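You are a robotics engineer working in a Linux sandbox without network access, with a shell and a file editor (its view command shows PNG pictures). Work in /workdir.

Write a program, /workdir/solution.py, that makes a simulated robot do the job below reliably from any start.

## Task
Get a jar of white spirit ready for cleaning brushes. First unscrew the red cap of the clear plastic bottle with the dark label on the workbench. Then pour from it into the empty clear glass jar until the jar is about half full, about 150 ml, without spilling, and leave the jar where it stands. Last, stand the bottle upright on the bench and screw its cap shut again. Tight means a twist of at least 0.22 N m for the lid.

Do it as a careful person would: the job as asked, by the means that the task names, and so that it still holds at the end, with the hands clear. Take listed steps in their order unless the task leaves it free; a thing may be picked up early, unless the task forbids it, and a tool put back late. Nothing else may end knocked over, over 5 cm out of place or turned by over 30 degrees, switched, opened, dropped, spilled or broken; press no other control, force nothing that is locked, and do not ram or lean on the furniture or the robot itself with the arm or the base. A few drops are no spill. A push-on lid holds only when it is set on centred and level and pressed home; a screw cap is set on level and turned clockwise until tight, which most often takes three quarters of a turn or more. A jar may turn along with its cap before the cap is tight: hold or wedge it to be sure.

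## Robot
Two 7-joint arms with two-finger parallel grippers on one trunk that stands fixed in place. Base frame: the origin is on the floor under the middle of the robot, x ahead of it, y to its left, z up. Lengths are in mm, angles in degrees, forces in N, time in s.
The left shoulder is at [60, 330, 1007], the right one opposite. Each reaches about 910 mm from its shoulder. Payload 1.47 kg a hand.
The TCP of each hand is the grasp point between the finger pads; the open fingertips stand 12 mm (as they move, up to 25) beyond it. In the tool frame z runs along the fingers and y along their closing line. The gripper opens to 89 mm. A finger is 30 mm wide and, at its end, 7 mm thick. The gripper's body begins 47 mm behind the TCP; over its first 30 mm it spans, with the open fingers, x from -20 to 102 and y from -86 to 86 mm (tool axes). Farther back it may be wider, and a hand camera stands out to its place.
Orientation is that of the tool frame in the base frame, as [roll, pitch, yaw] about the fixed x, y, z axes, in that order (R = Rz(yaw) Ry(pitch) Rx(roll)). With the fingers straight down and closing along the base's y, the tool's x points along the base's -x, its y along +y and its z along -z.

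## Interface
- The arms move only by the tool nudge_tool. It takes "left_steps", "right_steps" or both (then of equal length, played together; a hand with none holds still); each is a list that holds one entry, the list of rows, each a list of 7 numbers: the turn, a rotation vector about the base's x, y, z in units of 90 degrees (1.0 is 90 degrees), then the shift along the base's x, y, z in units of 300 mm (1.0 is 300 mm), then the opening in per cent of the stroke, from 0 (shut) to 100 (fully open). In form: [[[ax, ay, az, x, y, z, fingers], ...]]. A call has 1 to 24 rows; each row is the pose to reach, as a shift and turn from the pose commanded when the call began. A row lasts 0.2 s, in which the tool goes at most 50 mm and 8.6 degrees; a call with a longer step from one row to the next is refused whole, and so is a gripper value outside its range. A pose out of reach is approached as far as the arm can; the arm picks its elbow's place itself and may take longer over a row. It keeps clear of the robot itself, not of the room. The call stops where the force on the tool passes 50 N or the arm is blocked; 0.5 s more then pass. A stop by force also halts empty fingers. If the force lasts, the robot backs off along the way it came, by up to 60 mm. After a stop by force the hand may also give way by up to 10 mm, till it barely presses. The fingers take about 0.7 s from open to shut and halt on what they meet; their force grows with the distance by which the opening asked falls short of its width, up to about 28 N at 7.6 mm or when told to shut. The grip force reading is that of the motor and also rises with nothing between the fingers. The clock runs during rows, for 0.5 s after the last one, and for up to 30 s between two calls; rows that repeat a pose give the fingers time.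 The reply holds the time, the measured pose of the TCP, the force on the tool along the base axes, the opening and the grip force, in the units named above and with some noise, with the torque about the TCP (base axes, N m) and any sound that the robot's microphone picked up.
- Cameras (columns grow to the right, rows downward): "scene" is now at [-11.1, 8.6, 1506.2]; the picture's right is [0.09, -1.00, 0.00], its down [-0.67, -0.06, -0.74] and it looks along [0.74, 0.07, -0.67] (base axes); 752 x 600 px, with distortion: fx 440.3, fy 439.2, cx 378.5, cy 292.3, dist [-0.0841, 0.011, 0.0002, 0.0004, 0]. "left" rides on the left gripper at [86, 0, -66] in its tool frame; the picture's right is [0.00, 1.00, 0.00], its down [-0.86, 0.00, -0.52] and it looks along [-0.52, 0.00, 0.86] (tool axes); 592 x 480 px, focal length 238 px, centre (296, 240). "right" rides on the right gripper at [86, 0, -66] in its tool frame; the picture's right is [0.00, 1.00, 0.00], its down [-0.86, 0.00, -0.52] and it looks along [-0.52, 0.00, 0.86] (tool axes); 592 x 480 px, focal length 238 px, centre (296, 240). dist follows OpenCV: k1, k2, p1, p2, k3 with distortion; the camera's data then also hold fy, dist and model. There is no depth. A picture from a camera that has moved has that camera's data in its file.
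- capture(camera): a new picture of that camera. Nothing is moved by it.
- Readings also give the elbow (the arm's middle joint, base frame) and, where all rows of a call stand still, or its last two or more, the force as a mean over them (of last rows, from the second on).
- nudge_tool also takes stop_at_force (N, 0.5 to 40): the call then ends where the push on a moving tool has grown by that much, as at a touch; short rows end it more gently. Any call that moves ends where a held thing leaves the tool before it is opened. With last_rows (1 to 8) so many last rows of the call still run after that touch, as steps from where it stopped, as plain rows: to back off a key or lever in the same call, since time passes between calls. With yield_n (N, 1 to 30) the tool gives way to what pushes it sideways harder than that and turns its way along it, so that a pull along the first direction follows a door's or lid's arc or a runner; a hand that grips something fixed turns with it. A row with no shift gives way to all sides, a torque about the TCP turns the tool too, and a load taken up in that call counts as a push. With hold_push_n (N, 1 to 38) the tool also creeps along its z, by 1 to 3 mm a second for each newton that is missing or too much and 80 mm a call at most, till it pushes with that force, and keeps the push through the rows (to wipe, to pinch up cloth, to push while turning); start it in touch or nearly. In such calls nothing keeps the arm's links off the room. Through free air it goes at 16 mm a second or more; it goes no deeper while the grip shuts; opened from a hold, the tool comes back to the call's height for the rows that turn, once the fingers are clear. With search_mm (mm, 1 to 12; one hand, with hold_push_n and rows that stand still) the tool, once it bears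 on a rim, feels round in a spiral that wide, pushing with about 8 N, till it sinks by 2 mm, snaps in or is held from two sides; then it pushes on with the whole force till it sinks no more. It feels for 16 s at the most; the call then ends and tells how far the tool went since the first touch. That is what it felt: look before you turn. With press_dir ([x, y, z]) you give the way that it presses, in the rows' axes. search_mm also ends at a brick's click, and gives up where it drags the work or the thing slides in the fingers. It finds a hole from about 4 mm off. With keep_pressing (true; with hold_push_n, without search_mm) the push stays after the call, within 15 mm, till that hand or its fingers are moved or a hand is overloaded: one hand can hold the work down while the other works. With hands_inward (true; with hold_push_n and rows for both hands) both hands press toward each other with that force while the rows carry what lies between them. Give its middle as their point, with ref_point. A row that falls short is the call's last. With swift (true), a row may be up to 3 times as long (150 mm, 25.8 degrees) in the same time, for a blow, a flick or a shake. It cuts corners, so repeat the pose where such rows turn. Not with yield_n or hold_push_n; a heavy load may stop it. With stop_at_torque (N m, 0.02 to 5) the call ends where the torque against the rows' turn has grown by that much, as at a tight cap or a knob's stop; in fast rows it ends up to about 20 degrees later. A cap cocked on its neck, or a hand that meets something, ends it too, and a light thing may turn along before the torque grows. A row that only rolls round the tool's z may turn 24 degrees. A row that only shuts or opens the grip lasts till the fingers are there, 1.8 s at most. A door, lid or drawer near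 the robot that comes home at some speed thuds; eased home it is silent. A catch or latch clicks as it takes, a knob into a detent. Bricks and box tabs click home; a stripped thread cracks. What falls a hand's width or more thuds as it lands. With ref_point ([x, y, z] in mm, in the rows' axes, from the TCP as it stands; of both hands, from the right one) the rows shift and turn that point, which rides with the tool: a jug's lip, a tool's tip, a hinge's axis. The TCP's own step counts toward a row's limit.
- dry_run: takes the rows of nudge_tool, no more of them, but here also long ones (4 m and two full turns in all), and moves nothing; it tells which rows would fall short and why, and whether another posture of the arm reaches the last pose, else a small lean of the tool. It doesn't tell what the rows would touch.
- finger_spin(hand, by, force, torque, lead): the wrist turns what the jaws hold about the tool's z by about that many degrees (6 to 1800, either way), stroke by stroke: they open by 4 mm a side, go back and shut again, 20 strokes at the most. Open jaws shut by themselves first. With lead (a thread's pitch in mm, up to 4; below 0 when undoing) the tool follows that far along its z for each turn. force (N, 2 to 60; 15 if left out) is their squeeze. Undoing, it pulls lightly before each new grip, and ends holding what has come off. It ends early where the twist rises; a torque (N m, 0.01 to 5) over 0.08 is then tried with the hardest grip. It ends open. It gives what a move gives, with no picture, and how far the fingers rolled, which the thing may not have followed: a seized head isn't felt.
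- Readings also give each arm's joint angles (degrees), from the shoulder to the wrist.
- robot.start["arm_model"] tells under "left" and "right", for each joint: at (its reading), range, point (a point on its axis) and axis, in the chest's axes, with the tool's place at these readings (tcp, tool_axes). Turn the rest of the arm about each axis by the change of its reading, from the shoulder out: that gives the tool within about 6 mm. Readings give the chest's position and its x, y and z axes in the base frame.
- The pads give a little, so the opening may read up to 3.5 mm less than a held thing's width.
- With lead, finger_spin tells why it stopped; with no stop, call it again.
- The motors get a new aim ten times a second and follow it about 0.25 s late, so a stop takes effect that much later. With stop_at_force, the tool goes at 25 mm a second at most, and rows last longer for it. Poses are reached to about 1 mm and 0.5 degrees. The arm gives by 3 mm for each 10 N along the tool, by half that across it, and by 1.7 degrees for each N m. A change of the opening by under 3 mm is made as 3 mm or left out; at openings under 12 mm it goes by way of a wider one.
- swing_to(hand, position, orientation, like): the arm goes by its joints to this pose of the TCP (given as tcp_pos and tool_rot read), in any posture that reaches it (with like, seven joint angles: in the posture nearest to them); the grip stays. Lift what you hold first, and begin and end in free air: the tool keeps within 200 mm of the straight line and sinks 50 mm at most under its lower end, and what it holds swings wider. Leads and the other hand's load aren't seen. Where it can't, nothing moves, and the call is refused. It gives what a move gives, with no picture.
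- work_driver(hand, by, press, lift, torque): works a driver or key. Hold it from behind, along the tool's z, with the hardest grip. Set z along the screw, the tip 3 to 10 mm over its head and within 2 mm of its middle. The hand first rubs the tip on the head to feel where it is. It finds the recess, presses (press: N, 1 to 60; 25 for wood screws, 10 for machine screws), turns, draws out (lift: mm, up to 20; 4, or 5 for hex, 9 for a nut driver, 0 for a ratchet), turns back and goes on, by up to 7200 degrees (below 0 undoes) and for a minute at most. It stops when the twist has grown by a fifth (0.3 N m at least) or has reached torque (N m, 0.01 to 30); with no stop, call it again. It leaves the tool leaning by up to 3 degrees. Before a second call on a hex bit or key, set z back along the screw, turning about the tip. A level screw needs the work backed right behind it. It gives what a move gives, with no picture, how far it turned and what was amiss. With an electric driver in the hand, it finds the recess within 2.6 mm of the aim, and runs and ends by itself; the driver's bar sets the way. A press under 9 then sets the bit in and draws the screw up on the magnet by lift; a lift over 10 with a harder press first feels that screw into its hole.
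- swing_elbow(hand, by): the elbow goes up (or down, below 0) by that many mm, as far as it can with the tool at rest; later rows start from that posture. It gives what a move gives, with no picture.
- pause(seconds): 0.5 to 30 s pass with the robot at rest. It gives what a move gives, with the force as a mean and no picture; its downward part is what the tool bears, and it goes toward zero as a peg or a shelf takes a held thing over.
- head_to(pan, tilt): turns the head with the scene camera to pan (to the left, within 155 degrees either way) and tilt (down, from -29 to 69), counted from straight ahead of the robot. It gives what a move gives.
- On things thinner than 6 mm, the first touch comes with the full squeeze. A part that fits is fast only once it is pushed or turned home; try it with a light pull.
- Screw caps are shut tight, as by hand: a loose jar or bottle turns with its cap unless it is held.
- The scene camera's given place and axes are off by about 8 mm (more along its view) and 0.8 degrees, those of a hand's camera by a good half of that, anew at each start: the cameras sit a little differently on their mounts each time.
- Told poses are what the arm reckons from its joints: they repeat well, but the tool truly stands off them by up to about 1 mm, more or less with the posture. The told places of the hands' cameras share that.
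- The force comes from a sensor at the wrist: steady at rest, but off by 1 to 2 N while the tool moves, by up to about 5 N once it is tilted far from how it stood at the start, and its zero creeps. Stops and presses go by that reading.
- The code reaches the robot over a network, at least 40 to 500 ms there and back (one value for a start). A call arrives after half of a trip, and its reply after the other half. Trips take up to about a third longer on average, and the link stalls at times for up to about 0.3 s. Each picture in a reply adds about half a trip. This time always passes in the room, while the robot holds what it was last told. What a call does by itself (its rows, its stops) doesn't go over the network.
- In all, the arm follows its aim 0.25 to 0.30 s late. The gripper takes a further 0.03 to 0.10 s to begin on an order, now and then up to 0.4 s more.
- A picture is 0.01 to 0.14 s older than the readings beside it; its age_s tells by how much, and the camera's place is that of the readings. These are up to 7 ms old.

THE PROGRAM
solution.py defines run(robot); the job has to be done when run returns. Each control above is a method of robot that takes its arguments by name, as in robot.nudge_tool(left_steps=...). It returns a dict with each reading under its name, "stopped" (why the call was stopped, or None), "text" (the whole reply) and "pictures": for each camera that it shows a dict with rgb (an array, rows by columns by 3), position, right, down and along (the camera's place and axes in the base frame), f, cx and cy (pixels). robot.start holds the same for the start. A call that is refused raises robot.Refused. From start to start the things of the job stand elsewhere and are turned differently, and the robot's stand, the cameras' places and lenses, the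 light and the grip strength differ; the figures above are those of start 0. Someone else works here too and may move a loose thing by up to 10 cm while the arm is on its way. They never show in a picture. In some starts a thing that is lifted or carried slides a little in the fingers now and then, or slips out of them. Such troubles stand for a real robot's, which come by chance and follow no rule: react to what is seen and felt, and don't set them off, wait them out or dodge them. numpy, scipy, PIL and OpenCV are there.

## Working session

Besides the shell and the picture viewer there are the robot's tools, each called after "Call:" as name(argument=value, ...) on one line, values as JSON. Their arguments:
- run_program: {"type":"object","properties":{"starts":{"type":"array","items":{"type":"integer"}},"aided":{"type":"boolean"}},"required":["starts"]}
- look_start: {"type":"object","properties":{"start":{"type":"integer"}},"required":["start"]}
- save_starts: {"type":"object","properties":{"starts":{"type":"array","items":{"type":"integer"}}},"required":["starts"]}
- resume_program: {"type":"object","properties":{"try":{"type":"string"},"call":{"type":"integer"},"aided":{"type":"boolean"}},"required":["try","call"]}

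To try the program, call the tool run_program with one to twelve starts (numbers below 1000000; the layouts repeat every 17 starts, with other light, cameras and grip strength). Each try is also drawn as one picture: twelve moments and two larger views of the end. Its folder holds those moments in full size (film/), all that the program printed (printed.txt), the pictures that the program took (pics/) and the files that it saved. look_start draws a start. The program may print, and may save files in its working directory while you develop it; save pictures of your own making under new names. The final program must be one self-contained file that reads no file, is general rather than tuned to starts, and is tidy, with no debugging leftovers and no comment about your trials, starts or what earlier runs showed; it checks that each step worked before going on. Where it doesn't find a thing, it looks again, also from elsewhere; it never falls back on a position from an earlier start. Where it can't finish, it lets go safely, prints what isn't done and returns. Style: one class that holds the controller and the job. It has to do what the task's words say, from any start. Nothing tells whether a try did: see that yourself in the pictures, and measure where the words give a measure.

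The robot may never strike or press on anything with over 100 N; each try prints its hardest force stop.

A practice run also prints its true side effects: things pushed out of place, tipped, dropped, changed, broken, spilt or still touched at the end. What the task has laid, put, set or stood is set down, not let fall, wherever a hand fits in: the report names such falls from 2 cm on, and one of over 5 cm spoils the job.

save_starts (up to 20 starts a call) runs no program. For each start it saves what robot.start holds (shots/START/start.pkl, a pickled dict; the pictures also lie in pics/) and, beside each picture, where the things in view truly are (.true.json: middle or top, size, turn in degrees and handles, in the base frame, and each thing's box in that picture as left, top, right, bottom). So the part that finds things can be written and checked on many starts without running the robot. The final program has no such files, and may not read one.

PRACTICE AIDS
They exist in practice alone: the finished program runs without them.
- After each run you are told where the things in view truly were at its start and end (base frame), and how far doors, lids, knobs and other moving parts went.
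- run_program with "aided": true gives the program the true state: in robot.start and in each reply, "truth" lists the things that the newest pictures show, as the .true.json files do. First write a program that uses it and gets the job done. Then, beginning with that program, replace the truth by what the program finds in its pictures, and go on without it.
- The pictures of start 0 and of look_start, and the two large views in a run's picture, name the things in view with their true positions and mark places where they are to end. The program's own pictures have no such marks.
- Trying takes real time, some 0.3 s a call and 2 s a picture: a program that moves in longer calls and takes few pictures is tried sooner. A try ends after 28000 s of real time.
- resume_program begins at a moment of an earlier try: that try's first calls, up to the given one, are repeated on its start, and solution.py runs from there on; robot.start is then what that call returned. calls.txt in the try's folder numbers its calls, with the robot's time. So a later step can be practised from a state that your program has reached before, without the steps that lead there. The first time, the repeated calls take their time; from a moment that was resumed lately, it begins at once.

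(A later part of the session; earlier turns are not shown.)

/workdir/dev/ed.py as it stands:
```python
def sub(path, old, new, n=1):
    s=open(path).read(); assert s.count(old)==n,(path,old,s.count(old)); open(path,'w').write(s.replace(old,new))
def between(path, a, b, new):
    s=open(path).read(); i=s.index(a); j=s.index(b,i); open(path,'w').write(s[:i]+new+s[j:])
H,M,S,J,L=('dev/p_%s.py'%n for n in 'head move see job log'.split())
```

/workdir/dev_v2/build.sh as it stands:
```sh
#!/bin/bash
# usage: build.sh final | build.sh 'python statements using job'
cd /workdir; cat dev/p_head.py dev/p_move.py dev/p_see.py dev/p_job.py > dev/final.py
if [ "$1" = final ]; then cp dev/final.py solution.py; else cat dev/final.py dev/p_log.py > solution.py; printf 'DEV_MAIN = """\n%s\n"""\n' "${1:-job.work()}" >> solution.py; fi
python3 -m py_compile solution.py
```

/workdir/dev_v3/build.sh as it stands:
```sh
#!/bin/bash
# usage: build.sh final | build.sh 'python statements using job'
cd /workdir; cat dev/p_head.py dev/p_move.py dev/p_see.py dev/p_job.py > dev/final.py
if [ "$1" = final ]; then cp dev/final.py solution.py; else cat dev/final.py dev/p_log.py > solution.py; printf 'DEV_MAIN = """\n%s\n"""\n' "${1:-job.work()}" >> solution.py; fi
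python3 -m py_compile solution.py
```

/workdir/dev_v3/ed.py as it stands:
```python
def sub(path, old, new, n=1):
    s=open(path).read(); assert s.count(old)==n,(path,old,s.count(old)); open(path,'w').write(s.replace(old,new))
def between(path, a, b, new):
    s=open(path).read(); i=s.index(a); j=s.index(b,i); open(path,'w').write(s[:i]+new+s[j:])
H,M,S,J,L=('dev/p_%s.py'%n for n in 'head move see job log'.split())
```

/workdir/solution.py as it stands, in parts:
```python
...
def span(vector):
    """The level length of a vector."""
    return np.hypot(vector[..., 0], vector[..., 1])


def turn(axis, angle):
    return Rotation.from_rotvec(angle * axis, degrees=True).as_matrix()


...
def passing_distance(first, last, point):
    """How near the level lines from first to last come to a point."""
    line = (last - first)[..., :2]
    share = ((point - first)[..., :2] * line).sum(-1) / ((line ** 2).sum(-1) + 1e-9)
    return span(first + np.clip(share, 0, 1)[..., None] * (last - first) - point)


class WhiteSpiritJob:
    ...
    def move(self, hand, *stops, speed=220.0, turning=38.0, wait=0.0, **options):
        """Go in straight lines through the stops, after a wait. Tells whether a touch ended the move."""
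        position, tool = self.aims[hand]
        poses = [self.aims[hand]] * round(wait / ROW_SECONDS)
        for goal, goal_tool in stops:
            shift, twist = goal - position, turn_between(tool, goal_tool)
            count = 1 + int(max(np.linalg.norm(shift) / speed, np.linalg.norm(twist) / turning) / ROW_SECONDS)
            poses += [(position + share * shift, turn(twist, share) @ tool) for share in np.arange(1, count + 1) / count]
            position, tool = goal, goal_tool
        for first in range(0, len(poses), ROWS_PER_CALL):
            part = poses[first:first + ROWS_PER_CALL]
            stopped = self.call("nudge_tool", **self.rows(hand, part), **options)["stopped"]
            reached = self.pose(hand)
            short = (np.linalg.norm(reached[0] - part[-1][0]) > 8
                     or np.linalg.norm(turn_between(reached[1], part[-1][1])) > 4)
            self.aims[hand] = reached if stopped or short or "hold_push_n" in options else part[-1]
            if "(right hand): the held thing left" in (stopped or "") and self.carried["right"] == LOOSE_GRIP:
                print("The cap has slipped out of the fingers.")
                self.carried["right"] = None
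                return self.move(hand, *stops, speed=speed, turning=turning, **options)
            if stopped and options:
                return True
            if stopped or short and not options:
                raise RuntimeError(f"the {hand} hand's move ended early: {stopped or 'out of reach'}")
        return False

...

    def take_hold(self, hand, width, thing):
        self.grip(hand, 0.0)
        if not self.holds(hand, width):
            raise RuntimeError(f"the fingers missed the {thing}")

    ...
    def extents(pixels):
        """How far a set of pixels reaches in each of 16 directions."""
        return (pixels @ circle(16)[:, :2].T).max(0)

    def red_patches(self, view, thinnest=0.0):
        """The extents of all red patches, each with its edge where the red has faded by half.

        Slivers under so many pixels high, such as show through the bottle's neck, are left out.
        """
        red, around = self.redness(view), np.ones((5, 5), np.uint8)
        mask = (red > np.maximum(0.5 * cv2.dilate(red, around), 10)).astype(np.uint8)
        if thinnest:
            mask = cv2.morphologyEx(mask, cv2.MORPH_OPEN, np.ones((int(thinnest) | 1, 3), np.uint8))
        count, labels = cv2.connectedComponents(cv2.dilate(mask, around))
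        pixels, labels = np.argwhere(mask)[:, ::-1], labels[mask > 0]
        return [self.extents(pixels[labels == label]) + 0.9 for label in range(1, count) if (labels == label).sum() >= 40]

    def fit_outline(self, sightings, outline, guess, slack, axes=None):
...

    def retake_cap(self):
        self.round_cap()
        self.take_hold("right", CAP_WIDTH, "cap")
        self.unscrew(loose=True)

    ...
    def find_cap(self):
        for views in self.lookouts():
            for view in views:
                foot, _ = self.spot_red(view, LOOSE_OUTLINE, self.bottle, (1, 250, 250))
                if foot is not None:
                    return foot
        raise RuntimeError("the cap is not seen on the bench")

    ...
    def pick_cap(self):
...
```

```bash
cd /workdir && sed -n 321,620p dev/p_job.py; cat dev/p_log.py
```

```text
        elif self.carried["left"] or self.cap_height() is None:
            self.regain_cap()
        self.screw_cap()

    # ------------------------------------------------------------------ a cap that has slipped

    def spare_spot(self):
        """A bare place for the cap near the right arm, clear of the jar, the bottle and the left arm."""
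        clear = np.minimum(passing_distance(self.bottle, self.shoulders["left"], self.spots), span(self.spots - self.jar))
        crowding = np.maximum(190 - clear, 0) + np.maximum(45 - self.room, 0)
        return np.r_[self.spots[(span(self.spots - self.shoulders["right"]) + 100 * crowding).argmin(), :2], self.bench]

    def at_loose_cap(self, foot, back=0.0):
        """The right hand's pose for the cap on the bench: slanted if it lies far, else with its back to a near jar."""
        line = foot - self.shoulders["right"]
        if span(line) > 630:
            tool = facing(bearing(line), 50)
        else:
            tool = facing(bearing(foot - self.jar if span(foot - self.jar) < 160 else line), 90)
        return foot + LOOSE_GRIP * UP - back * tool[:, 2], tool

    def find_cap(self):
        for views in self.lookouts():
            for view in views:
                foot, _ = self.spot_red(view, LOOSE_OUTLINE, self.bottle, (1, 250, 250))
                if foot is not None:
                    return foot
        raise RuntimeError("the cap is not seen on the bench")

    def grip_loose_cap(self):
        self.take_hold("right", CAP_WIDTH, "cap")
        self.carried["right"] = LOOSE_GRIP

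    def pick_cap(self):
        foot = self.find_cap()
        self.openings["right"] = CAP_OPENING
        position, tool = self.at_loose_cap(foot, back=150)
        self.travel("right", (position, tool), 200)
        for back in (60, 0):
            foot, _ = self.spot_red(self.look("right"), LOOSE_OUTLINE, foot, (2, 55, 55))
            if foot is None:
                raise RuntimeError("the cap is not where it was")
            if self.move("right", (foot + LOOSE_GRIP * UP - back * tool[:, 2], tool), stop_at_force=6):
                raise RuntimeError("something is in the way to the cap")
        self.grip_loose_cap()

    def turn_cap_over(self):
        """Rest the upturned cap on the bottle's mouth, take it again from the side and roll it over onto the neck."""
        if not self.move("right", self.shifted("right", -30 * UP), speed=12, stop_at_force=3):
            raise RuntimeError("the bottle's mouth was not felt under the cap")
        self.carried["right"] = None
        self.grip("right", CAP_OPENING)
        azimuth, grip = self.azimuth + 105, self.bottle + (BOTTLE_HEIGHT + 6) * UP
        aside = grip + 70 * UP - 130 * heading(azimuth)
        first, halfway, last = (facing(azimuth, 20 - roll / 4.5) @ turn(UP, 180 - roll) for roll in (0, 90, 180))
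        self.move("right", self.shifted("right", 60 * UP), (aside + 40 * UP, halfway), (aside, first))
        self.move("right", (grip - 60 * first[:, 2], first), (grip, first), speed=80)
        self.grip_loose_cap()
        self.move("right", (grip + 25 * UP, first), (aside, first), (aside, halfway), (aside, last), speed=100)
        if not self.lower_cap(self.bottle + self.cap_way[0] - 5 * UP, last):
            raise RuntimeError("the cap does not go onto the neck either way up")
        self.move("right", self.shifted("right", 60 * UP), (aside + 40 * UP, halfway), speed=100)

    def fetch_cap(self):
        """With the bottle held out of the way, pick the cap off the bench; then try it on the neck either way up."""
        if not self.carried["left"]:
            self.stand_bottle()
            self.lift_bottle()
        self.right_bottle()
        self.wait_aside("left")
        self.withdraw("right")
        self.pick_cap()
        pitch = np.degrees(np.arccos(self.aims["right"][1][2, 0]))
        self.travel("right", self.over_bottle(55, pitch), 300)
        if not self.holds("right", CAP_WIDTH):
            raise RuntimeError("the cap has slipped again")
        self.stand_bottle()
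        if not self.lower_cap(self.bottle + self.cap_way[0] + 5 * UP, self.aims["right"][1]):
            self.turn_cap_over()

    def regain_cap(self):
        """Get the cap from the bench onto the neck, and the open right hand above it."""
        if not self.attempt("fetching the cap", self.fetch_cap) or self.cap_height() is None:
            self.withdraw("right")
            raise RuntimeError("the cap is not on the neck")

    # ------------------------------------------------------------------ pouring

    @staticmethod
    def spilling_tilt(amount):
        """The tilt at which so many millilitres just reach the bottle's lip."""
        tilts, heights = np.arange(30.0, 100.0), np.arange(2.5, BOTTLE_HEIGHT)
        radii = np.interp(heights, *BOTTLE_INSIDE.T)
        surface = BOTTLE_INSIDE[-1, 1] - (BOTTLE_HEIGHT - heights) / np.tan(np.radians(tilts))[:, None]
        chord = np.clip(surface / radii, -1, 1)
        held = (radii ** 2 * (np.arccos(chord) - chord * np.sqrt(1 - chord ** 2))).sum(1) / 1000
        return np.interp(amount, held[::-1], tilts[::-1])

    def find_mouth(self):
        """See how the open bottle has slid and turned about its grip in the left hand. Tells whether it was seen."""
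        view, (position, tool) = self.look("left"), self.pose("left")
        for _ in range(2):
            axes = turn(tool[:, 1], np.degrees(np.arctan2(-self.mouth[2], self.mouth[0]))) @ tool
            guess = position + tool @ self.mouth - BOTTLE_HEIGHT * axes[:, 0]
            foot, _ = self.spot_red(view, RING_OUTLINE, guess, (25, 3, 20), axes)
            ring = None if foot is None else (foot + RING_HEIGHT * axes[:, 0] - position) @ tool
            if ring is None or not -32 < ring[2] < 16:
                return False
            self.mouth = ring * (1 + (BOTTLE_HEIGHT - RING_HEIGHT) / np.linalg.norm(ring))
        return True

    def find_neck(self, reach=10):
        """Take the standing open bottle's place from the ring on its neck. Tells whether it was seen."""
        foot, _ = self.spot_red(self.look("left"), RING_OUTLINE, self.bottle, (3, reach, reach), self.pose("left")[1])
        if foot is not None:
            self.bottle = foot
        return foot is not None

    @property
    def tilt(self):
        return np.degrees(np.arccos(np.clip(self.aims["left"][1][2, 0], -1, 1)))

    def pour_pose(self, tilt):
        """The left hand's pose with the bottle rolled to its right by tilt and the lip on its way to the jar."""
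        azimuth, slant = self.pour_way
        roll, onward = turn(heading(azimuth), tilt), heading(azimuth - 90)
        tool = roll @ facing(azimuth - slant, 0)
        rise, short = (np.interp(tilt, LIP_PATH[:, 0], LIP_PATH[:, column]) for column in (1, 2))
        lip = self.jar + (JAR_HEIGHT + rise) * UP - short * onward
        return lip - tool @ self.mouth - LIP_RADIUS * roll @ onward, tool

    def plan_pour(self):
        """Choose a way of pouring that the left arm can follow to the end."""
        line = self.jar - self.shoulders["left"]
        square = bearing(line) + np.degrees(np.arcsin(135 / span(line)))
        for swerve, slant in ((0, 22), (-15, 22), (15, 30), (0, 10), (-30, 15), (25, 35)):
            self.pour_way = square + swerve, slant
            if self.reaches("left", *map(self.pour_pose, (0, 20, 40, 60, 75, 90, 100))):
                return
        raise RuntimeError("the jar is out of the left hand's reach")

    def tilt_to(self, tilt, turning=25.0):
        tilts = np.linspace(self.tilt, tilt, 2 + int(abs(tilt - self.tilt) / (0.98 * ROW_SECONDS * turning)))[1:]
        self.move("left", *map(self.pour_pose, tilts), speed=150, turning=turning)

    def right_bottle(self):
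        if not self.holds("left", 2 * BOTTLE_RADIUS):
            raise RuntimeError("the bottle has slipped out of the fingers")
        if self.tilt > 1:
            self.tilt_to(0)

    def lift_bottle(self):
        """Take the open bottle out from under the right hand and lift it clear of the jar."""
        self.carried["left"] = BODY_GRIP
        lift = 15 if self.carried["right"] else 30
        self.move("left", self.shifted("left", lift * UP), speed=60)
        self.move("left", self.at_body(back=110, lift=lift), self.at_body(back=150, lift=JAR_HEIGHT + 40), speed=130)
        self.contents = (self.load() - self.empty_force - BOTTLE_NEWTONS) / NEWTONS_PER_ML

    def watch_jar(self):
        """A camera with a free view of the jar, and the jar's foot as that camera sees it."""
        view = self.look("scene")
        foot = self.track_jar(view, 12)
        if foot is not None and self.shows_wall(view, foot):
            return "scene", foot
        position, tool = self.aims["right"]
        way = bearing(tool[:, 0]) - bearing(self.jar - position) + 130
        self.roll_wrist("right", (self.state["right_joint angles"][6] + way + 170) % 360 - 170)
        closer = self.track_jar(self.look("right"), 20)
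        return ("scene", foot) if closer is None else ("right", closer)

    def approach_jar(self, ready):
        """Tilt the bottle up to the jar in stages, starting again if the jar moves. Gives what watch_jar gives."""
        for _ in range(4):
            self.right_bottle()
            planned = self.jar
            self.plan_pour()
            self.move("left", self.pour_pose(0), speed=200, turning=25)
            for tilt, turning in ((min(ready - 15, 40), 25), (ready, 15)):
                self.find_mouth()
                self.track_jar(self.look("scene"), 12)
                if span(self.jar - planned) < 30:
                    self.tilt_to(tilt, turning)
            if span(self.jar - planned) < 30:
                self.find_mouth()
                camera, foot = self.watch_jar()
                if foot is not None and span(self.jar - planned) < 30:
                    return camera, foot
        raise RuntimeError("the jar is not seen to stand under the bottle's lip")

    def fill(self, camera, foot, first):
        """Tilt on in small steps while watching the level, and back as it comes to the mark. Gives the last tilt."""
        self.tilt_to(first, turning=10)
        before, first_load = self.amount, self.load()

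        def gauge(expected):
            weighed = before + (first_load + self.state["left_contact_force"][2]) / NEWTONS_PER_ML
            expected = max(expected, weighed - 45)
            seen = self.seen_amount(self.look(camera), foot, expected)
            return expected if seen is None else seen

        amounts, gain = [before] * 2, 0.0
        while self.amount + 1.1 * gain < TARGET_ML and self.tilt < 108 and len(amounts) < 70:
            wanted = np.clip((TARGET_ML - self.amount) / 5, 6, 16)
            self.tilt_to(self.tilt + np.clip((2 * wanted - gain) / ML_PER_DEGREE, 0, 1))
            self.amount = gauge(self.amount + 0.9 * gain)
            amounts.append(self.amount)
            gain = max(amounts[-1] - amounts[-3], 0) / 2
        last = self.tilt
        self.tilt_to(last - 12)
        self.call("pause", seconds=1)
        self.amount = gauge(self.amount + 0.6 * gain)
        return last

    def pour(self):
        """Bring the bottle to the jar and pour until the jar holds the amount."""
        tilt = self.spilling_tilt(self.contents - self.amount)
        camera, foot = self.approach_jar(tilt - 2)
        for _ in range(3):
            tilt = self.fill(camera, foot, tilt - 1)
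            if self.amount > TARGET_ML - TOLERANCE_ML:
                return
        raise RuntimeError(f"only about {self.amount:.0f} ml came out of the bottle")

    def return_bottle(self):
        """Right the bottle, stand it at its place under the right hand and let it settle."""
        self.right_bottle()
        self.track_jar(self.look("scene"), 25)
        if self.workroom(self.bottle[None])[0][0] < -15:
            self.bottle = self.choose_station()
            self.azimuth = self.workroom(self.bottle[None])[1][0]
            self.move("right", (self.over_bottle(55)[0], self.aims["right"][1]), speed=120)
        self.move("left", self.at_body(back=150, lift=JAR_HEIGHT + 45), speed=200, turning=25)
        self.find_mouth()
        self.move("left", self.at_body(back=110, lift=45), speed=130)
        self.find_mouth()
        self.move("left", self.at_body(back=80, lift=18), self.at_body(lift=18), speed=130)
        self.set_down("left")
        self.grip("left", 100.0)
        self.mouth = self.fresh_mouth

    def hold_bottle(self):
        """Take the standing open bottle by its body again, backing off while its neck is not seen."""
        self.grip("left", 100.0)
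        for step in (55, 60, 60):
            self.move("left", self.shifted("left", -step * heading(self.azimuth)), speed=120)
            if self.find_neck(60):
                self.move("left", self.at_body(back=55), speed=120)
                if self.find_neck():
                    self.move("left", self.at_body(), speed=90)
                    return self.take_hold("left", 2 * BOTTLE_RADIUS, "bottle")
        raise RuntimeError("the standing bottle's neck is not seen")

    def stand_bottle(self):
        """Have the open bottle stand on the bench, held by the left hand, with its neck's place known."""
        if self.carried["left"]:
            self.return_bottle()
        if not self.holds("left", 2 * BOTTLE_RADIUS):
            self.hold_bottle()
        self.find_neck()

    # ------------------------------------------------------------------ the job

    def attempt(self, what, step, tries=1):
        """Carry out a step of the job, and say so if it fails. Tells whether it worked."""
        for left in reversed(range(tries)):
            try:
                step()
                return True
            except (RuntimeError, self.robot.Refused) as trouble:
                print(f"{'Trying again' if left else 'Not done'}: {what}, as {trouble}.")
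        return False

    def work(self):
        poured = closed = False
        if (self.attempt("finding the things", self.look_around) and self.attempt("taking the bottle", self.take_bottle)
                and self.attempt("unscrewing the cap", self.uncap)):
            poured = (self.attempt("lifting the bottle", self.lift_bottle)
                      and self.attempt("pouring", self.pour, tries=2))
            closed = self.attempt("closing the bottle", self.close_bottle, tries=5)
            if self.carried["left"]:
                self.attempt("standing the bottle", self.return_bottle, tries=2)
        for hand in HANDS[::-1]:
            self.attempt(f"clearing the {hand} hand", lambda: self.withdraw(hand), tries=2)
        print(f"The job is {'done' if poured and closed else 'not done'}. The jar holds about {self.amount:.0f} ml.")


def run(robot):
    warnings.filterwarnings("ignore", message="Gimbal lock")
    WhiteSpiritJob(robot).work()


# ---- development logging (not part of the final program)
import time as _time, pickle as _pickle
np.set_printoptions(precision=1, suppress=True, linewidth=250)
class Logged(WhiteSpiritJob):
    n = 0
    def call(self, name, **kw):
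        t0 = _time.time(); before = self.state.get("time", 0); self.n += 1
        try: r = super().call(name, **kw)
        except Exception as e:
            self.n -= 1; print("REFUSED", name, e); raise
        hand = kw.get("hand") or next((h for h in HANDS if f"{h}_steps" in kw), "left" if name == "pause" else None)
        s = self.state; line = f"#{self.n} [{_time.time()-t0:.0f}s] t={s['time']} {name} {hand or kw.get('camera','')}"
        if name == "dry_run": line += " " + r["text"][-300:].replace("\n", " | ")
        elif hand:
            line += f" p={s[hand+'_tcp_pos']} F={r.get(hand+'_mean force') or s[hand+'_contact_force']} w={s['left_grip_width']}/{s['right_grip_width']} q={np.round(s[hand+'_joint angles']).astype(int).tolist()}"
            extra = {k: v for k, v in r.items() if not k.startswith(("left_", "right_", "chest", "head", "stopped")) and k not in ("text", "pictures", "truth", "time") and "joints allow" not in k}
            if r["stopped"]: line += " STOP: " + r["stopped"].split("; the commanded")[0]
            if extra: line += f" {extra}"
        if r.get("truth") and name == "capture":
            line += " TRUE " + " ".join(f"{t['name'][-6:].strip()}={[int(v) for v in t['centre']]}/{t.get('tilt')}" for t in r["truth"] if t['name'][-3:] in ('tle', 'jar', 'lid'))
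        print(line, flush=True); return r
def _trace(name, show):
    def f(self, *a, **k):
        r = getattr(WhiteSpiritJob, name)(self, *a, **k); print("   ", name, show(self, r), flush=True); return r
    setattr(Logged, name, f)
_trace("survey", lambda s, r: (s.bottle, s.jar, list(s.mounts)))
_trace("check_bottle", lambda s, r: (s.bottle, round(float(r[1]), 1)))
_trace("grip_body", lambda s, r: (s.bottle, s.azimuth))
_trace("track_jar", lambda s, r: (r, s.jar))
_trace("aim_scene_camera", lambda s, r: bool(r))
_trace("find_neck", lambda s, r: (bool(r), s.bottle))
_trace("find_cap", lambda s, r: r)
_trace("lower_cap", lambda s, r: bool(r))
_trace("lift_bottle", lambda s, r: (round(s.contents), round(float(s.spilling_tilt(s.contents)), 1)))
_trace("find_mouth", lambda s, r: (bool(r), s.mouth))
_trace("plan_pour", lambda s, r: s.pour_way)
for _n in ("choose_station", "way_round_jar", "cap_offset", "watch_jar"): _trace(_n, lambda s, r: r)
_trace("seen_amount", lambda s, r: (r if r is None else round(float(r), 1), "tilt", round(float(s.tilt), 1)))
_trace("fill", lambda s, r: (round(float(s.amount), 1), r))
_trace("cap_height", lambda s, r: r)
_trace("shows_wall", lambda s, r: bool(r))
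def run(robot):
    warnings.filterwarnings("ignore", message="Gimbal lock")
    print("real start", _time.strftime("%H:%M:%S")); job = Logged(robot)
    exec(DEV_MAIN, dict(globals(), job=job, robot=robot))
    print("real end", _time.strftime("%H:%M:%S"), " " * 1500)
```

```bash
cd /workdir && cp -r dev dev_v5 && python3 - <<'EOF'
import sys; sys.path.insert(0,'dev')
from ed import *
sub(M, """            poses += [(position + share * shift, turn(twist, share) @ tool) for share in np.arange(1, count + 1) / count]
""", """            shares = np.arange(1, count + 1) / count
            poses += [(position + share * shift, turn(twist, share) @ tool) for share in shares]
""")
sub(S, """        return [self.extents(pixels[labels == label]) + 0.9 for label in range(1, count) if (labels == label).sum() >= 40]
""", """        patches = (pixels[labels == label] for label in range(1, count))
        return [self.extents(patch) + 0.9 for patch in patches if len(patch) >= 40]
""")
sub(J, """        clear = np.minimum(passing_distance(self.bottle, self.shoulders["left"], self.spots), span(self.spots - self.jar))
        crowding = np.maximum(190 - clear, 0) + np.maximum(45 - self.room, 0)
""", """        from_arm = passing_distance(self.bottle, self.shoulders["left"], self.spots)
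        crowding = np.maximum(190 - np.minimum(from_arm, span(self.spots - self.jar)), 0) + np.maximum(45 - self.room, 0)
""".replace("""        crowding = np.maximum(190 - np.minimum(from_arm, span(self.spots - self.jar)), 0) + np.maximum(45 - self.room, 0)
""", """        clear = np.minimum(from_arm, span(self.spots - self.jar))
        crowding = np.maximum(190 - clear, 0) + np.maximum(45 - self.room, 0)
"""))
sub(M, """    def take_hold(self, hand, width, thing):
""", """    def take_hold(self, hand, width, thing):
        \"\"\"Shut the fingers and check that they have stopped at the thing's width.\"\"\"
""")
sub(J, """    def retake_cap(self):
""", """    def retake_cap(self):
        \"\"\"Take the cap off the neck again, whether it lies loose on it or has caught the thread.\"\"\"
""")
sub(J, """    def find_cap(self):
""", """    def find_cap(self):
        \"\"\"The place of the cap on the bench, looking from more places while it is not seen.\"\"\"
""")
sub(J, """    def pick_cap(self):
""", """    def pick_cap(self):
        \"\"\"Close in on the cap on the bench, looking again on the way, and grip it.\"\"\"
""")
EOF
dev/build.sh final; awk 'length>120{print FILENAME": "FNR}' solution.py; python3 -m pyflakes solution.py 2>&1 | head; python3 dev/mock.py | grep -c "job is done"; dev/build.sh; wc -l solution.py
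```

```text
python3.13: No module named pyflakes
17
1124 solution.py
```

Call:
run_program(starts=[200,201,202,203,204,205,206,207,208,209,210,211])

```text
start 200: the program ran to its end; ended at 181 s after 122 calls; force stops 0; side effects: none; picture: runs/022_start200/film.png
truly, at the start (base frame, mm): white spirit bottle middle [689.0, -144.0, 901.0], turned 162.0 degrees; brush jar middle [746.0, 174.0, 834.0], turned 162.0 degrees; lid middle [689.0, -144.0, 1015.0], turned 162.0 degrees
truly, at the end (base frame, mm): white spirit bottle middle [637.0, -153.0, 901.0], turned 162.0 degrees; brush jar middle [746.0, 174.0, 834.0], turned 162.0 degrees; lid middle [637.0, -153.0, 1016.0], turned -104.0 degrees
s] t=169.5 nudge_tool right p=[635.4, -151.0, 1080.4] F=[0.5, 0.2, -0.3] w=74.5/54.5 q=[-1, 31, 30, 59, -15, 93, 8]
#116 [2s] t=169.5 capture right
    cap_height 2.8423889300513565
#117 [2s] t=170.7 nudge_tool right p=[635.5, -151.4, 1080.7] F=[0.04, 0.07, -0.18] w=74.5/54.5 q=[-1, 31, 30, 59, -15, 93, 8]
#118 [2s] t=171.6 nudge_tool right p=[635.5, -151.5, 1081.1] F=[0.0, -0.1, -0.3] w=74.5/54.5 q=[0, 31, 28, 59, -14, 93, 19]
#119 [7s] t=174.6 nudge_tool right p=[520.2, -279.6, 1189.8] F=[0.1, 0.1, -0.3] w=74.5/88.5 q=[-15, -30, 13, 124, 26, 50, -32]
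#120 [2s] t=175.8 nudge_tool left p=[634.6, -151.7, 910.8] F=[-0.34, 0.83, -0.98] w=88.8/88.5 q=[77, 83, -64, 95, 12, -59, 59]
#121 [4s] t=177.0 nudge_tool left p=[581.1, -106.2, 911.0] F=[-0.8, 0.8, -1.2] w=88.8/88.5 q=[85, 80, -64, 113, 12, -69, 60]
#122 [7s] t=181.3 nudge_tool left p=[679.8, 399.7, 1190.5] F=[0.0, 0.3, -0.9] w=88.8/88.5 q=[55, 40, -92, 121, -33, -61, 64]
The job is done. The jar holds about 152 ml.
real end 18:00:24

start 201: the program ran to its end; ended at 259 s after 123 calls; force stops 0; side effects: none; picture: runs/022_start201/film.png
truly, at the start (base frame, mm): white spirit bottle middle [596.0, -332.0, 901.0], turned -94.0 degrees; brush jar middle [726.0, 216.0, 834.0], turned 141.0 degrees; lid middle [596.0, -332.0, 1015.0], turned -94.0 degrees
truly, at the end (base frame, mm): white spirit bottle middle [564.0, -302.0, 901.0], turned -96.0 degrees; brush jar middle [726.0, 216.0, 834.0], turned 141.0 degrees; lid middle [564.0, -302.0, 1016.0], turned 21.0 degrees
6 [3s] t=244.5 nudge_tool right p=[563.9, -305.2, 1079.9] F=[-0.1, 0.2, -0.7] w=72.8/54.0 q=[-44, 8, 51, 92, -6, 83, 5]
#117 [2s] t=244.5 capture right
    cap_height 1.0951751381522854
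#118 [3s] t=246.5 nudge_tool right p=[564.0, -305.3, 1080.0] F=[0.12, 0.25, -0.66] w=72.8/54.0 q=[-44, 8, 51, 92, -6, 83, 5]
#119 [2s] t=247.8 nudge_tool right p=[564.1, -305.4, 1080.2] F=[-0.1, 0.1, -0.6] w=72.8/54.0 q=[-43, 8, 50, 92, -6, 83, 20]
#120 [6s] t=250.5 nudge_tool right p=[519.2, -279.7, 1190.2] F=[-1.4, 1.3, -1.1] w=72.8/88.7 q=[-34, -33, 25, 123, 38, 55, -41]
#121 [3s] t=252.0 nudge_tool left p=[566.0, -302.1, 910.3] F=[-0.47, 0.82, 1.46] w=88.3/88.7 q=[80, 87, -63, 75, 14, -49, 55]
#122 [3s] t=253.5 nudge_tool left p=[521.3, -248.0, 909.8] F=[-0.2, 0.5, 2.1] w=88.3/88.7 q=[90, 81, -61, 98, 13, -60, 55]
#123 [9s] t=259.0 nudge_tool left p=[679.7, 401.2, 1189.9] F=[1.9, 1.9, 0.3] w=88.3/88.7 q=[55, 34, -89, 122, -32, -58, 58]
The job is done. The jar holds about 155 ml.
real end 18:07:54

start 202: the program ran to its end; ended at 176 s after 120 calls; force stops 0; side effects: none; picture: runs/022_start202/film.png
truly, at the start (base frame, mm): white spirit bottle middle [680.0, -238.0, 901.0], turned 158.0 degrees; brush jar middle [552.0, -50.0, 834.0], turned -59.0 degrees; lid middle [680.0, -238.0, 1015.0], turned 158.0 degrees
truly, at the end (base frame, mm): white spirit bottle middle [577.0, -289.0, 901.0], turned 155.0 degrees; brush jar middle [552.0, -50.0, 834.0], turned -59.0 degrees; lid middle [577.0, -289.0, 1016.0], turned -90.0 degrees
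 [2s] t=163.9 nudge_tool right p=[579.7, -288.0, 1078.8] F=[-0.3, 0.8, 0.0] w=73.1/54.0 q=[-38, 12, 49, 88, -10, 84, 7]
#114 [2s] t=163.9 capture right
    cap_height 3.9177534968576992
#115 [2s] t=165.1 nudge_tool right p=[579.9, -287.5, 1079.0] F=[-0.53, 0.19, 0.0] w=73.1/54.0 q=[-38, 12, 49, 88, -10, 84, 7]
#116 [2s] t=166.1 nudge_tool right p=[579.9, -287.8, 1078.9] F=[-0.1, 0.0, 0.0] w=73.1/54.0 q=[-37, 12, 47, 88, -9, 84, 20]
#117 [6s] t=168.5 nudge_tool right p=[519.7, -280.8, 1190.3] F=[0.5, 0.7, 0.8] w=73.1/88.8 q=[-33, -33, 24, 123, 38, 55, -40]
#118 [2s] t=169.7 nudge_tool left p=[575.2, -287.3, 913.1] F=[0.65, 0.38, 0.44] w=88.5/88.8 q=[90, 92, -71, 81, 28, -36, 55]
#119 [4s] t=170.9 nudge_tool left p=[520.4, -243.8, 912.6] F=[0.7, -0.1, 0.0] w=88.5/88.8 q=[101, 86, -67, 102, 27, -45, 55]
#120 [8s] t=175.7 nudge_tool left p=[679.9, 400.8, 1190.0] F=[1.0, 0.2, 0.4] w=88.5/88.8 q=[54, 28, -85, 123, -32, -56, 51]
The job is done. The jar holds about 151 ml.
real end 18:00:22

start 203: the program ran to its end; ended at 177 s after 106 calls; force stops 0; side effects: none; picture: runs/022_start203/film.png
truly, at the start (base frame, mm): white spirit bottle middle [655.0, -219.0, 901.0], turned -85.0 degrees; brush jar middle [621.0, -13.0, 834.0], turned 105.0 degrees; lid middle [655.0, -219.0, 1015.0], turned -85.0 degrees
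truly, at the end (base frame, mm): white spirit bottle middle [650.0, -209.0, 901.0], turned -76.0 degrees; brush jar middle [621.0, -13.0, 834.0], turned 105.0 degrees; lid middle [650.0, -209.0, 1016.0], turned 10.0 degrees
[2s] t=164.5 nudge_tool right p=[650.5, -204.2, 1080.0] F=[0.1, 0.1, 0.3] w=73.1/54.5 q=[-5, 32, 28, 58, -14, 93, 7]
#100 [2s] t=164.5 capture right
    cap_height 0.7592765928525296
#101 [2s] t=166.0 nudge_tool right p=[650.4, -204.2, 1080.2] F=[0.15, 0.07, 0.22] w=73.1/54.5 q=[-5, 32, 28, 58, -14, 93, 7]
#102 [2s] t=167.2 nudge_tool right p=[650.4, -204.2, 1081.3] F=[0.0, 0.0, 0.5] w=73.1/54.5 q=[-3, 31, 26, 58, -13, 93, 19]
#103 [5s] t=169.5 nudge_tool right p=[519.5, -279.8, 1189.7] F=[-1.1, -0.2, 0.6] w=73.1/88.3 q=[-16, -30, 13, 124, 27, 50, -33]
#104 [4s] t=170.9 nudge_tool left p=[648.1, -206.7, 910.6] F=[-1.83, -0.5, 2.25] w=88.3/88.3 q=[84, 93, -73, 84, 27, -36, 60]
#105 [2s] t=172.2 nudge_tool left p=[587.3, -170.8, 910.2] F=[-1.6, -0.2, 2.7] w=88.3/88.3 q=[95, 88, -69, 105, 26, -45, 60]
#106 [7s] t=177.0 nudge_tool left p=[679.7, 400.8, 1190.3] F=[-1.6, -0.4, 3.1] w=88.3/88.3 q=[55, 33, -88, 122, -33, -58, 57]
The job is done. The jar holds about 148 ml.
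real end 18:01:55

start 204: the program ran to its end; ended at 203 s after 123 calls; force stops 0; side effects: none; picture: runs/022_start204/film.png
truly, at the start (base frame, mm): white spirit bottle middle [841.0, -271.0, 901.0], turned -157.0 degrees; brush jar middle [646.0, 0.0, 834.0], turned -163.0 degrees
truly, at the end (base frame, mm): white spirit bottle middle [673.0, -242.0, 901.0], turned -160.0 degrees; brush jar middle [646.0, 0.0, 834.0], turned -163.0 degrees; lid middle [673.0, -242.0, 1016.0], turned -52.0 degrees
116 [2s] t=190.4 nudge_tool right p=[673.3, -241.4, 1079.6] F=[-0.3, 0.0, 0.7] w=75.1/54.0 q=[-5, 36, 26, 51, -15, 96, 6]
#117 [1s] t=190.4 capture right
    cap_height 1.1810780232769957
#118 [2s] t=191.8 nudge_tool right p=[673.3, -241.8, 1079.6] F=[-0.18, 0.1, 0.27] w=75.1/54.0 q=[-5, 36, 26, 51, -15, 96, 6]
#119 [2s] t=193.0 nudge_tool right p=[673.4, -241.7, 1080.0] F=[0.0, 0.2, 0.0] w=75.1/54.0 q=[-4, 36, 24, 50, -13, 96, 19]
#120 [5s] t=195.5 nudge_tool right p=[519.8, -280.5, 1189.7] F=[-0.2, 0.3, -0.1] w=75.1/88.8 q=[-17, -30, 14, 124, 28, 50, -34]
#121 [2s] t=196.8 nudge_tool left p=[674.3, -241.7, 911.2] F=[0.4, 0.02, 0.48] w=88.8/88.8 q=[71, 93, -70, 65, 23, -36, 57]
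#122 [2s] t=198.1 nudge_tool left p=[618.0, -198.7, 910.7] F=[0.6, -0.2, 0.3] w=88.8/88.8 q=[84, 86, -66, 92, 20, -49, 57]
#123 [7s] t=202.9 nudge_tool left p=[681.0, 399.7, 1190.7] F=[0.7, -0.4, 0.3] w=88.8/88.8 q=[55, 34, -89, 122, -33, -58, 59]
The job is done. The jar holds about 157 ml.
real end 18:05:40

start 205: the program ran to its end; ended at 254 s after 135 calls; force stops 0; side effects: none; picture: runs/022_start205/film.png
truly, at the start (base frame, mm): white spirit bottle middle [780.0, -5.0, 901.0], turned 148.0 degrees; brush jar middle [725.0, 244.0, 834.0], turned -122.0 degrees; lid middle [780.0, -5.0, 1015.0], turned 148.0 degrees
truly, at the end (base frame, mm): white spirit bottle middle [627.0, -124.0, 901.0], turned 146.0 degrees; brush jar middle [725.0, 244.0, 834.0], turned -122.0 degrees; lid middle [627.0, -124.0, 1016.0], turned -119.0 degrees
[2s] t=242.5 nudge_tool right p=[624.9, -125.3, 1079.9] F=[-0.1, -0.4, 0.4] w=74.9/54.3 q=[5, 30, 24, 60, -12, 92, 6]
#129 [1s] t=242.5 capture right
    cap_height 1.5525511290378518
#130 [2s] t=243.8 nudge_tool right p=[624.9, -125.1, 1079.7] F=[0.13, -0.1, 0.23] w=74.9/54.3 q=[5, 30, 24, 60, -12, 92, 6]
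#131 [2s] t=244.9 nudge_tool right p=[624.7, -124.8, 1079.8] F=[-0.1, 0.1, 0.0] w=74.9/54.3 q=[7, 29, 22, 60, -10, 92, 20]
#132 [5s] t=247.2 nudge_tool right p=[519.5, -279.8, 1189.8] F=[2.8, -1.0, 0.9] w=74.9/88.7 q=[-5, -30, 5, 124, 20, 48, -28]
#133 [2s] t=248.5 nudge_tool left p=[627.4, -124.5, 910.4] F=[-0.48, -0.46, -2.35] w=88.3/88.7 q=[78, 80, -61, 101, 13, -62, 56]
#134 [2s] t=249.8 nudge_tool left p=[572.6, -80.8, 910.6] F=[-0.3, -0.4, -2.4] w=88.3/88.7 q=[85, 76, -61, 119, 13, -72, 56]
#135 [5s] t=254.0 nudge_tool left p=[680.5, 400.4, 1189.9] F=[-1.4, 0.2, -1.4] w=88.3/88.7 q=[54, 37, -90, 122, -33, -60, 61]
The job is done. The jar holds about 145 ml.
real end 18:06:48

start 206: the program ran to its end; ended at 232 s after 127 calls; force stops 0; side effects: none; picture: runs/022_start206/film.png
truly, at the start (base frame, mm): white spirit bottle middle [701.0, -103.0, 901.0], turned 5.0 degrees; brush jar middle [664.0, 284.0, 834.0], turned -129.0 degrees; lid middle [701.0, -103.0, 1015.0], turned 5.0 degrees
truly, at the end (base frame, mm): white spirit bottle middle [626.0, -129.0, 901.0], turned 6.0 degrees; brush jar middle [664.0, 284.0, 834.0], turned -129.0 degrees; lid middle [626.0, -129.0, 1016.0], turned 104.0 degrees

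#120 [2s] t=218.7 nudge_tool right p=[622.9, -131.8, 1080.1] F=[0.1, 0.2, 0.4] w=73.2/54.2 q=[2, 29, 28, 62, -13, 92, 7]
#121 [2s] t=218.7 capture right
    cap_height 2.0275175850769074
#122 [2s] t=220.4 nudge_tool right p=[623.0, -131.9, 1080.1] F=[0.08, 0.14, 0.35] w=73.2/54.2 q=[2, 29, 28, 62, -13, 92, 7]
#123 [2s] t=221.6 nudge_tool right p=[623.1, -131.9, 1080.0] F=[-0.2, 0.3, 0.1] w=73.2/54.2 q=[3, 29, 25, 62, -12, 92, 20]
#124 [6s] t=224.2 nudge_tool right p=[519.3, -280.4, 1190.1] F=[-0.2, 0.3, 0.4] w=73.2/88.3 q=[-9, -30, 8, 124, 23, 49, -30]
#125 [2s] t=225.6 nudge_tool left p=[624.6, -129.4, 908.8] F=[1.11, -0.43, -0.89] w=88.3/88.3 q=[64, 65, -35, 100, 8, -66, 28]
#126 [2s] t=227.2 nudge_tool left p=[569.6, -86.1, 908.7] F=[0.8, -0.8, -0.8] w=88.3/88.3 q=[67, 58, -34, 117, 8, -76, 27]
#127 [6s] t=231.6 nudge_tool left p=[679.6, 399.5, 1189.2] F=[1.5, -1.2, -0.5] w=88.3/88.3 q=[45, 13, -66, 126, -27, -49, 31]
The job is done. The jar holds about 153 ml.
real end 18:07:20

start 207: the program ran to its end; ended at 231 s after 127 calls; force stops 0; side effects: none; picture: runs/022_start207/film.png
truly, at the start (base frame, mm): white spirit bottle middle [675.0, -343.0, 901.0], turned -13.0 degrees; brush jar middle [715.0, 193.0, 834.0], turned -97.0 degrees; lid middle [675.0, -343.0, 1015.0], turned -13.0 degrees
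truly, at the end (base frame, mm): white spirit bottle middle [610.0, -260.0, 901.0], turned -3.0 degrees; brush jar middle [715.0, 193.0, 834.0], turned -97.0 degrees; lid middle [610.0, -260.0, 1016.0], turned 100.0 degrees
] t=216.9 nudge_tool right p=[612.1, -258.3, 1079.7] F=[-0.2, 0.2, 0.0] w=73.2/54.5 q=[-22, 20, 38, 78, -12, 87, 8]
#121 [1s] t=216.9 capture right
    cap_height 3.7856075601017665
#122 [2s] t=218.6 nudge_tool right p=[612.1, -258.4, 1079.5] F=[-0.16, 0.17, -0.01] w=73.2/54.5 q=[-22, 20, 38, 78, -12, 87, 8]
#123 [2s] t=219.8 nudge_tool right p=[612.1, -258.5, 1079.7] F=[0.1, 0.1, 0.0] w=73.2/54.5 q=[-20, 19, 36, 78, -11, 86, 19]
#124 [6s] t=223.2 nudge_tool right p=[520.3, -279.5, 1190.4] F=[-0.3, -0.1, 0.3] w=73.2/88.4 q=[-24, -31, 19, 123, 32, 53, -37]
#125 [2s] t=224.6 nudge_tool left p=[608.4, -257.4, 909.9] F=[0.92, 1.61, -2.29] w=88.4/88.4 q=[76, 86, -63, 77, 13, -50, 56]
#126 [3s] t=226.0 nudge_tool left p=[560.7, -206.0, 909.7] F=[1.0, 1.3, -2.3] w=88.4/88.4 q=[85, 80, -61, 99, 12, -62, 55]
#127 [6s] t=231.0 nudge_tool left p=[680.0, 402.5, 1190.7] F=[2.1, 1.0, -0.3] w=88.4/88.4 q=[55, 36, -91, 122, -34, -59, 61]
The job is done. The jar holds about 154 ml.
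real end 18:06:30

start 208: the program ran to its end; ended at 249 s after 124 calls; force stops 0; side effects: none; picture: runs/022_start208/film.png
truly, at the start (base frame, mm): white spirit bottle middle [817.0, 28.0, 901.0], turned 48.0 degrees; brush jar middle [658.0, 14.0, 834.0], turned 51.0 degrees
truly, at the end (base frame, mm): white spirit bottle middle [634.0, -198.0, 901.0], turned 44.0 degrees; brush jar middle [658.0, 14.0, 834.0], turned 51.0 degrees; lid middle [634.0, -198.0, 1016.0], turned 113.0 degrees
 t=233.8 nudge_tool right p=[633.3, -201.6, 1082.0] F=[-0.9, 0.5, -0.1] w=72.8/53.9 q=[15, 24, -4, 66, 1, 90, -1]
#118 [2s] t=233.8 capture right
    cap_height -0.068618888009496
#119 [3s] t=235.9 nudge_tool right p=[633.2, -201.9, 1081.7] F=[-0.56, 0.21, -0.2] w=72.8/53.9 q=[15, 24, -4, 66, 1, 90, -1]
#120 [3s] t=237.3 nudge_tool right p=[633.2, -202.3, 1081.9] F=[-0.8, -0.1, -0.1] w=72.8/53.9 q=[17, 24, -6, 66, 2, 90, 19]
#121 [6s] t=240.1 nudge_tool right p=[519.7, -280.8, 1190.2] F=[-0.1, 0.2, -0.5] w=72.8/88.7 q=[18, -30, -12, 125, 5, 46, -17]
#122 [3s] t=241.7 nudge_tool left p=[634.0, -197.9, 910.9] F=[-1.51, -0.59, -0.72] w=88.3/88.7 q=[88, 93, -73, 90, 27, -37, 61]
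#123 [4s] t=243.4 nudge_tool left p=[573.0, -162.2, 910.8] F=[-1.5, -0.5, -0.4] w=88.3/88.7 q=[98, 88, -69, 109, 27, -45, 60]
#124 [9s] t=249.2 nudge_tool left p=[679.5, 400.3, 1189.9] F=[-1.8, -1.2, 0.0] w=88.3/88.7 q=[55, 32, -88, 123, -33, -57, 55]
The job is done. The jar holds about 156 ml.
real end 18:08:21

start 209: the program ran to its end; ended at 223 s after 127 calls; force stops 0; side effects: none; picture: runs/022_start209/film.png
truly, at the start (base frame, mm): white spirit bottle middle [639.0, 54.0, 901.0], turned 22.0 degrees; brush jar middle [547.0, 304.0, 834.0], turned 7.0 degrees; lid middle [639.0, 54.0, 1015.0], turned 22.0 degrees
truly, at the end (base frame, mm): white spirit bottle middle [618.0, -116.0, 901.0], turned 9.0 degrees; brush jar middle [547.0, 304.0, 834.0], turned 7.0 degrees; lid middle [618.0, -116.0, 1016.0], turned 103.0 degrees
]
#120 [2s] t=210.0 nudge_tool right p=[617.1, -115.5, 1078.9] F=[0.1, -0.2, -0.1] w=73.3/54.4 q=[3, 29, 28, 63, -13, 91, 7]
#121 [2s] t=210.0 capture right
    cap_height 2.8812246962804693
#122 [2s] t=211.7 nudge_tool right p=[617.0, -115.6, 1079.2] F=[0.02, -0.21, 0.22] w=73.3/54.4 q=[3, 29, 28, 63, -13, 91, 7]
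#123 [2s] t=212.8 nudge_tool right p=[617.1, -115.7, 1079.1] F=[0.1, -0.2, 0.4] w=73.3/54.4 q=[4, 28, 26, 63, -12, 91, 19]
#124 [5s] t=215.2 nudge_tool right p=[519.3, -280.2, 1189.8] F=[-0.6, 0.6, 0.2] w=73.3/88.3 q=[-8, -30, 8, 124, 22, 49, -30]
#125 [2s] t=216.7 nudge_tool left p=[615.6, -114.3, 908.3] F=[1.91, -2.37, -1.46] w=88.8/88.3 q=[48, 57, -12, 104, 3, -69, 9]
#126 [2s] t=218.1 nudge_tool left p=[561.0, -70.9, 909.0] F=[2.2, -2.5, -1.1] w=88.8/88.3 q=[48, 50, -11, 120, 3, -79, 8]
#127 [7s] t=222.6 nudge_tool left p=[680.0, 400.5, 1188.7] F=[1.9, -2.3, 0.8] w=88.8/88.3 q=[17, 7, -33, 127, -21, -46, 19]
The job is done. The jar holds about 145 ml.
real end 18:03:32

start 210: the program ran to its end; ended at 212 s after 125 calls; force stops 0; side effects: none; picture: runs/022_start210/film.png
truly, at the start (base frame, mm): white spirit bottle middle [812.0, 2.0, 901.0], turned 80.0 degrees; brush jar middle [671.0, 130.0, 834.0], turned -131.0 degrees
truly, at the end (base frame, mm): white spirit bottle middle [653.0, -209.0, 901.0], turned 61.0 degrees; brush jar middle [671.0, 130.0, 834.0], turned -131.0 degrees; lid middle [653.0, -209.0, 1016.0], turned 152.0 degrees
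 t=199.4 nudge_tool right p=[654.4, -204.3, 1081.7] F=[0.0, -0.1, -0.1] w=72.8/53.9 q=[-3, 32, 26, 56, -14, 94, 6]
#119 [2s] t=199.4 capture right
    cap_height 1.4211918104282404
#120 [2s] t=200.8 nudge_tool right p=[654.4, -204.3, 1081.7] F=[0.03, -0.06, -0.12] w=72.8/53.9 q=[-3, 32, 26, 56, -14, 94, 7]
#121 [2s] t=201.8 nudge_tool right p=[654.5, -204.7, 1081.7] F=[-0.3, 0.1, 0.0] w=72.8/53.9 q=[-2, 32, 24, 56, -13, 94, 19]
#122 [5s] t=204.1 nudge_tool right p=[519.2, -280.0, 1189.7] F=[-0.9, 0.5, 0.4] w=72.8/88.9 q=[-14, -30, 12, 124, 26, 50, -32]
#123 [2s] t=205.4 nudge_tool left p=[650.2, -205.9, 911.5] F=[0.01, -0.07, -0.22] w=88.5/88.9 q=[72, 85, -62, 80, 12, -52, 56]
#124 [2s] t=206.7 nudge_tool left p=[598.1, -158.4, 911.6] F=[0.0, -0.1, -0.1] w=88.5/88.9 q=[81, 79, -60, 101, 11, -63, 55]
#125 [9s] t=211.5 nudge_tool left p=[680.0, 400.1, 1190.0] F=[0.0, 0.1, -0.4] w=88.5/88.9 q=[55, 37, -91, 122, -33, -60, 61]
The job is done. The jar holds about 156 ml.
real end 18:04:44

start 211: the program ran to its end; ended at 225 s after 123 calls; force stops 0; side effects: none; picture: runs/022_start211/film.png
truly, at the start (base frame, mm): white spirit bottle middle [731.0, 24.0, 901.0], turned -36.0 degrees; brush jar middle [778.0, 324.0, 834.0], turned 139.0 degrees; lid middle [731.0, 24.0, 1015.0], turned -36.0 degrees
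truly, at the end (base frame, mm): white spirit bottle middle [623.0, -108.0, 901.0], turned -44.0 degrees; brush jar middle [778.0, 324.0, 834.0], turned 139.0 degrees; lid middle [623.0, -108.0, 1016.0], turned 52.0 degrees
]
#116 [2s] t=212.3 nudge_tool right p=[623.7, -105.8, 1080.7] F=[0.6, -0.1, 0.1] w=74.8/54.5 q=[7, 32, 25, 57, -13, 94, 6]
#117 [1s] t=212.3 capture right
    cap_height 1.5216736391714676
#118 [2s] t=213.7 nudge_tool right p=[623.9, -105.8, 1080.2] F=[0.49, 0.18, -0.11] w=74.8/54.0 q=[7, 32, 25, 57, -13, 94, 7]
#119 [2s] t=214.8 nudge_tool right p=[624.0, -105.6, 1080.2] F=[0.1, 0.2, 0.0] w=74.8/54.5 q=[8, 32, 23, 57, -12, 94, 19]
#120 [5s] t=217.3 nudge_tool right p=[519.5, -280.7, 1190.1] F=[0.4, 0.3, 0.0] w=74.8/88.8 q=[-6, -30, 6, 124, 21, 49, -28]
#121 [2s] t=218.6 nudge_tool left p=[622.2, -107.0, 910.5] F=[1.35, 0.94, -2.28] w=88.8/88.8 q=[80, 82, -64, 105, 13, -65, 60]
#122 [2s] t=220.1 nudge_tool left p=[566.7, -63.4, 910.1] F=[1.2, 0.6, -2.6] w=88.8/88.8 q=[87, 79, -63, 122, 14, -74, 60]
#123 [7s] t=224.5 nudge_tool left p=[679.8, 400.0, 1190.5] F=[2.0, 1.8, -2.9] w=88.8/88.8 q=[55, 41, -93, 122, -33, -62, 65]
The job is done. The jar holds about 147 ml.
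real end 18:05:59
```

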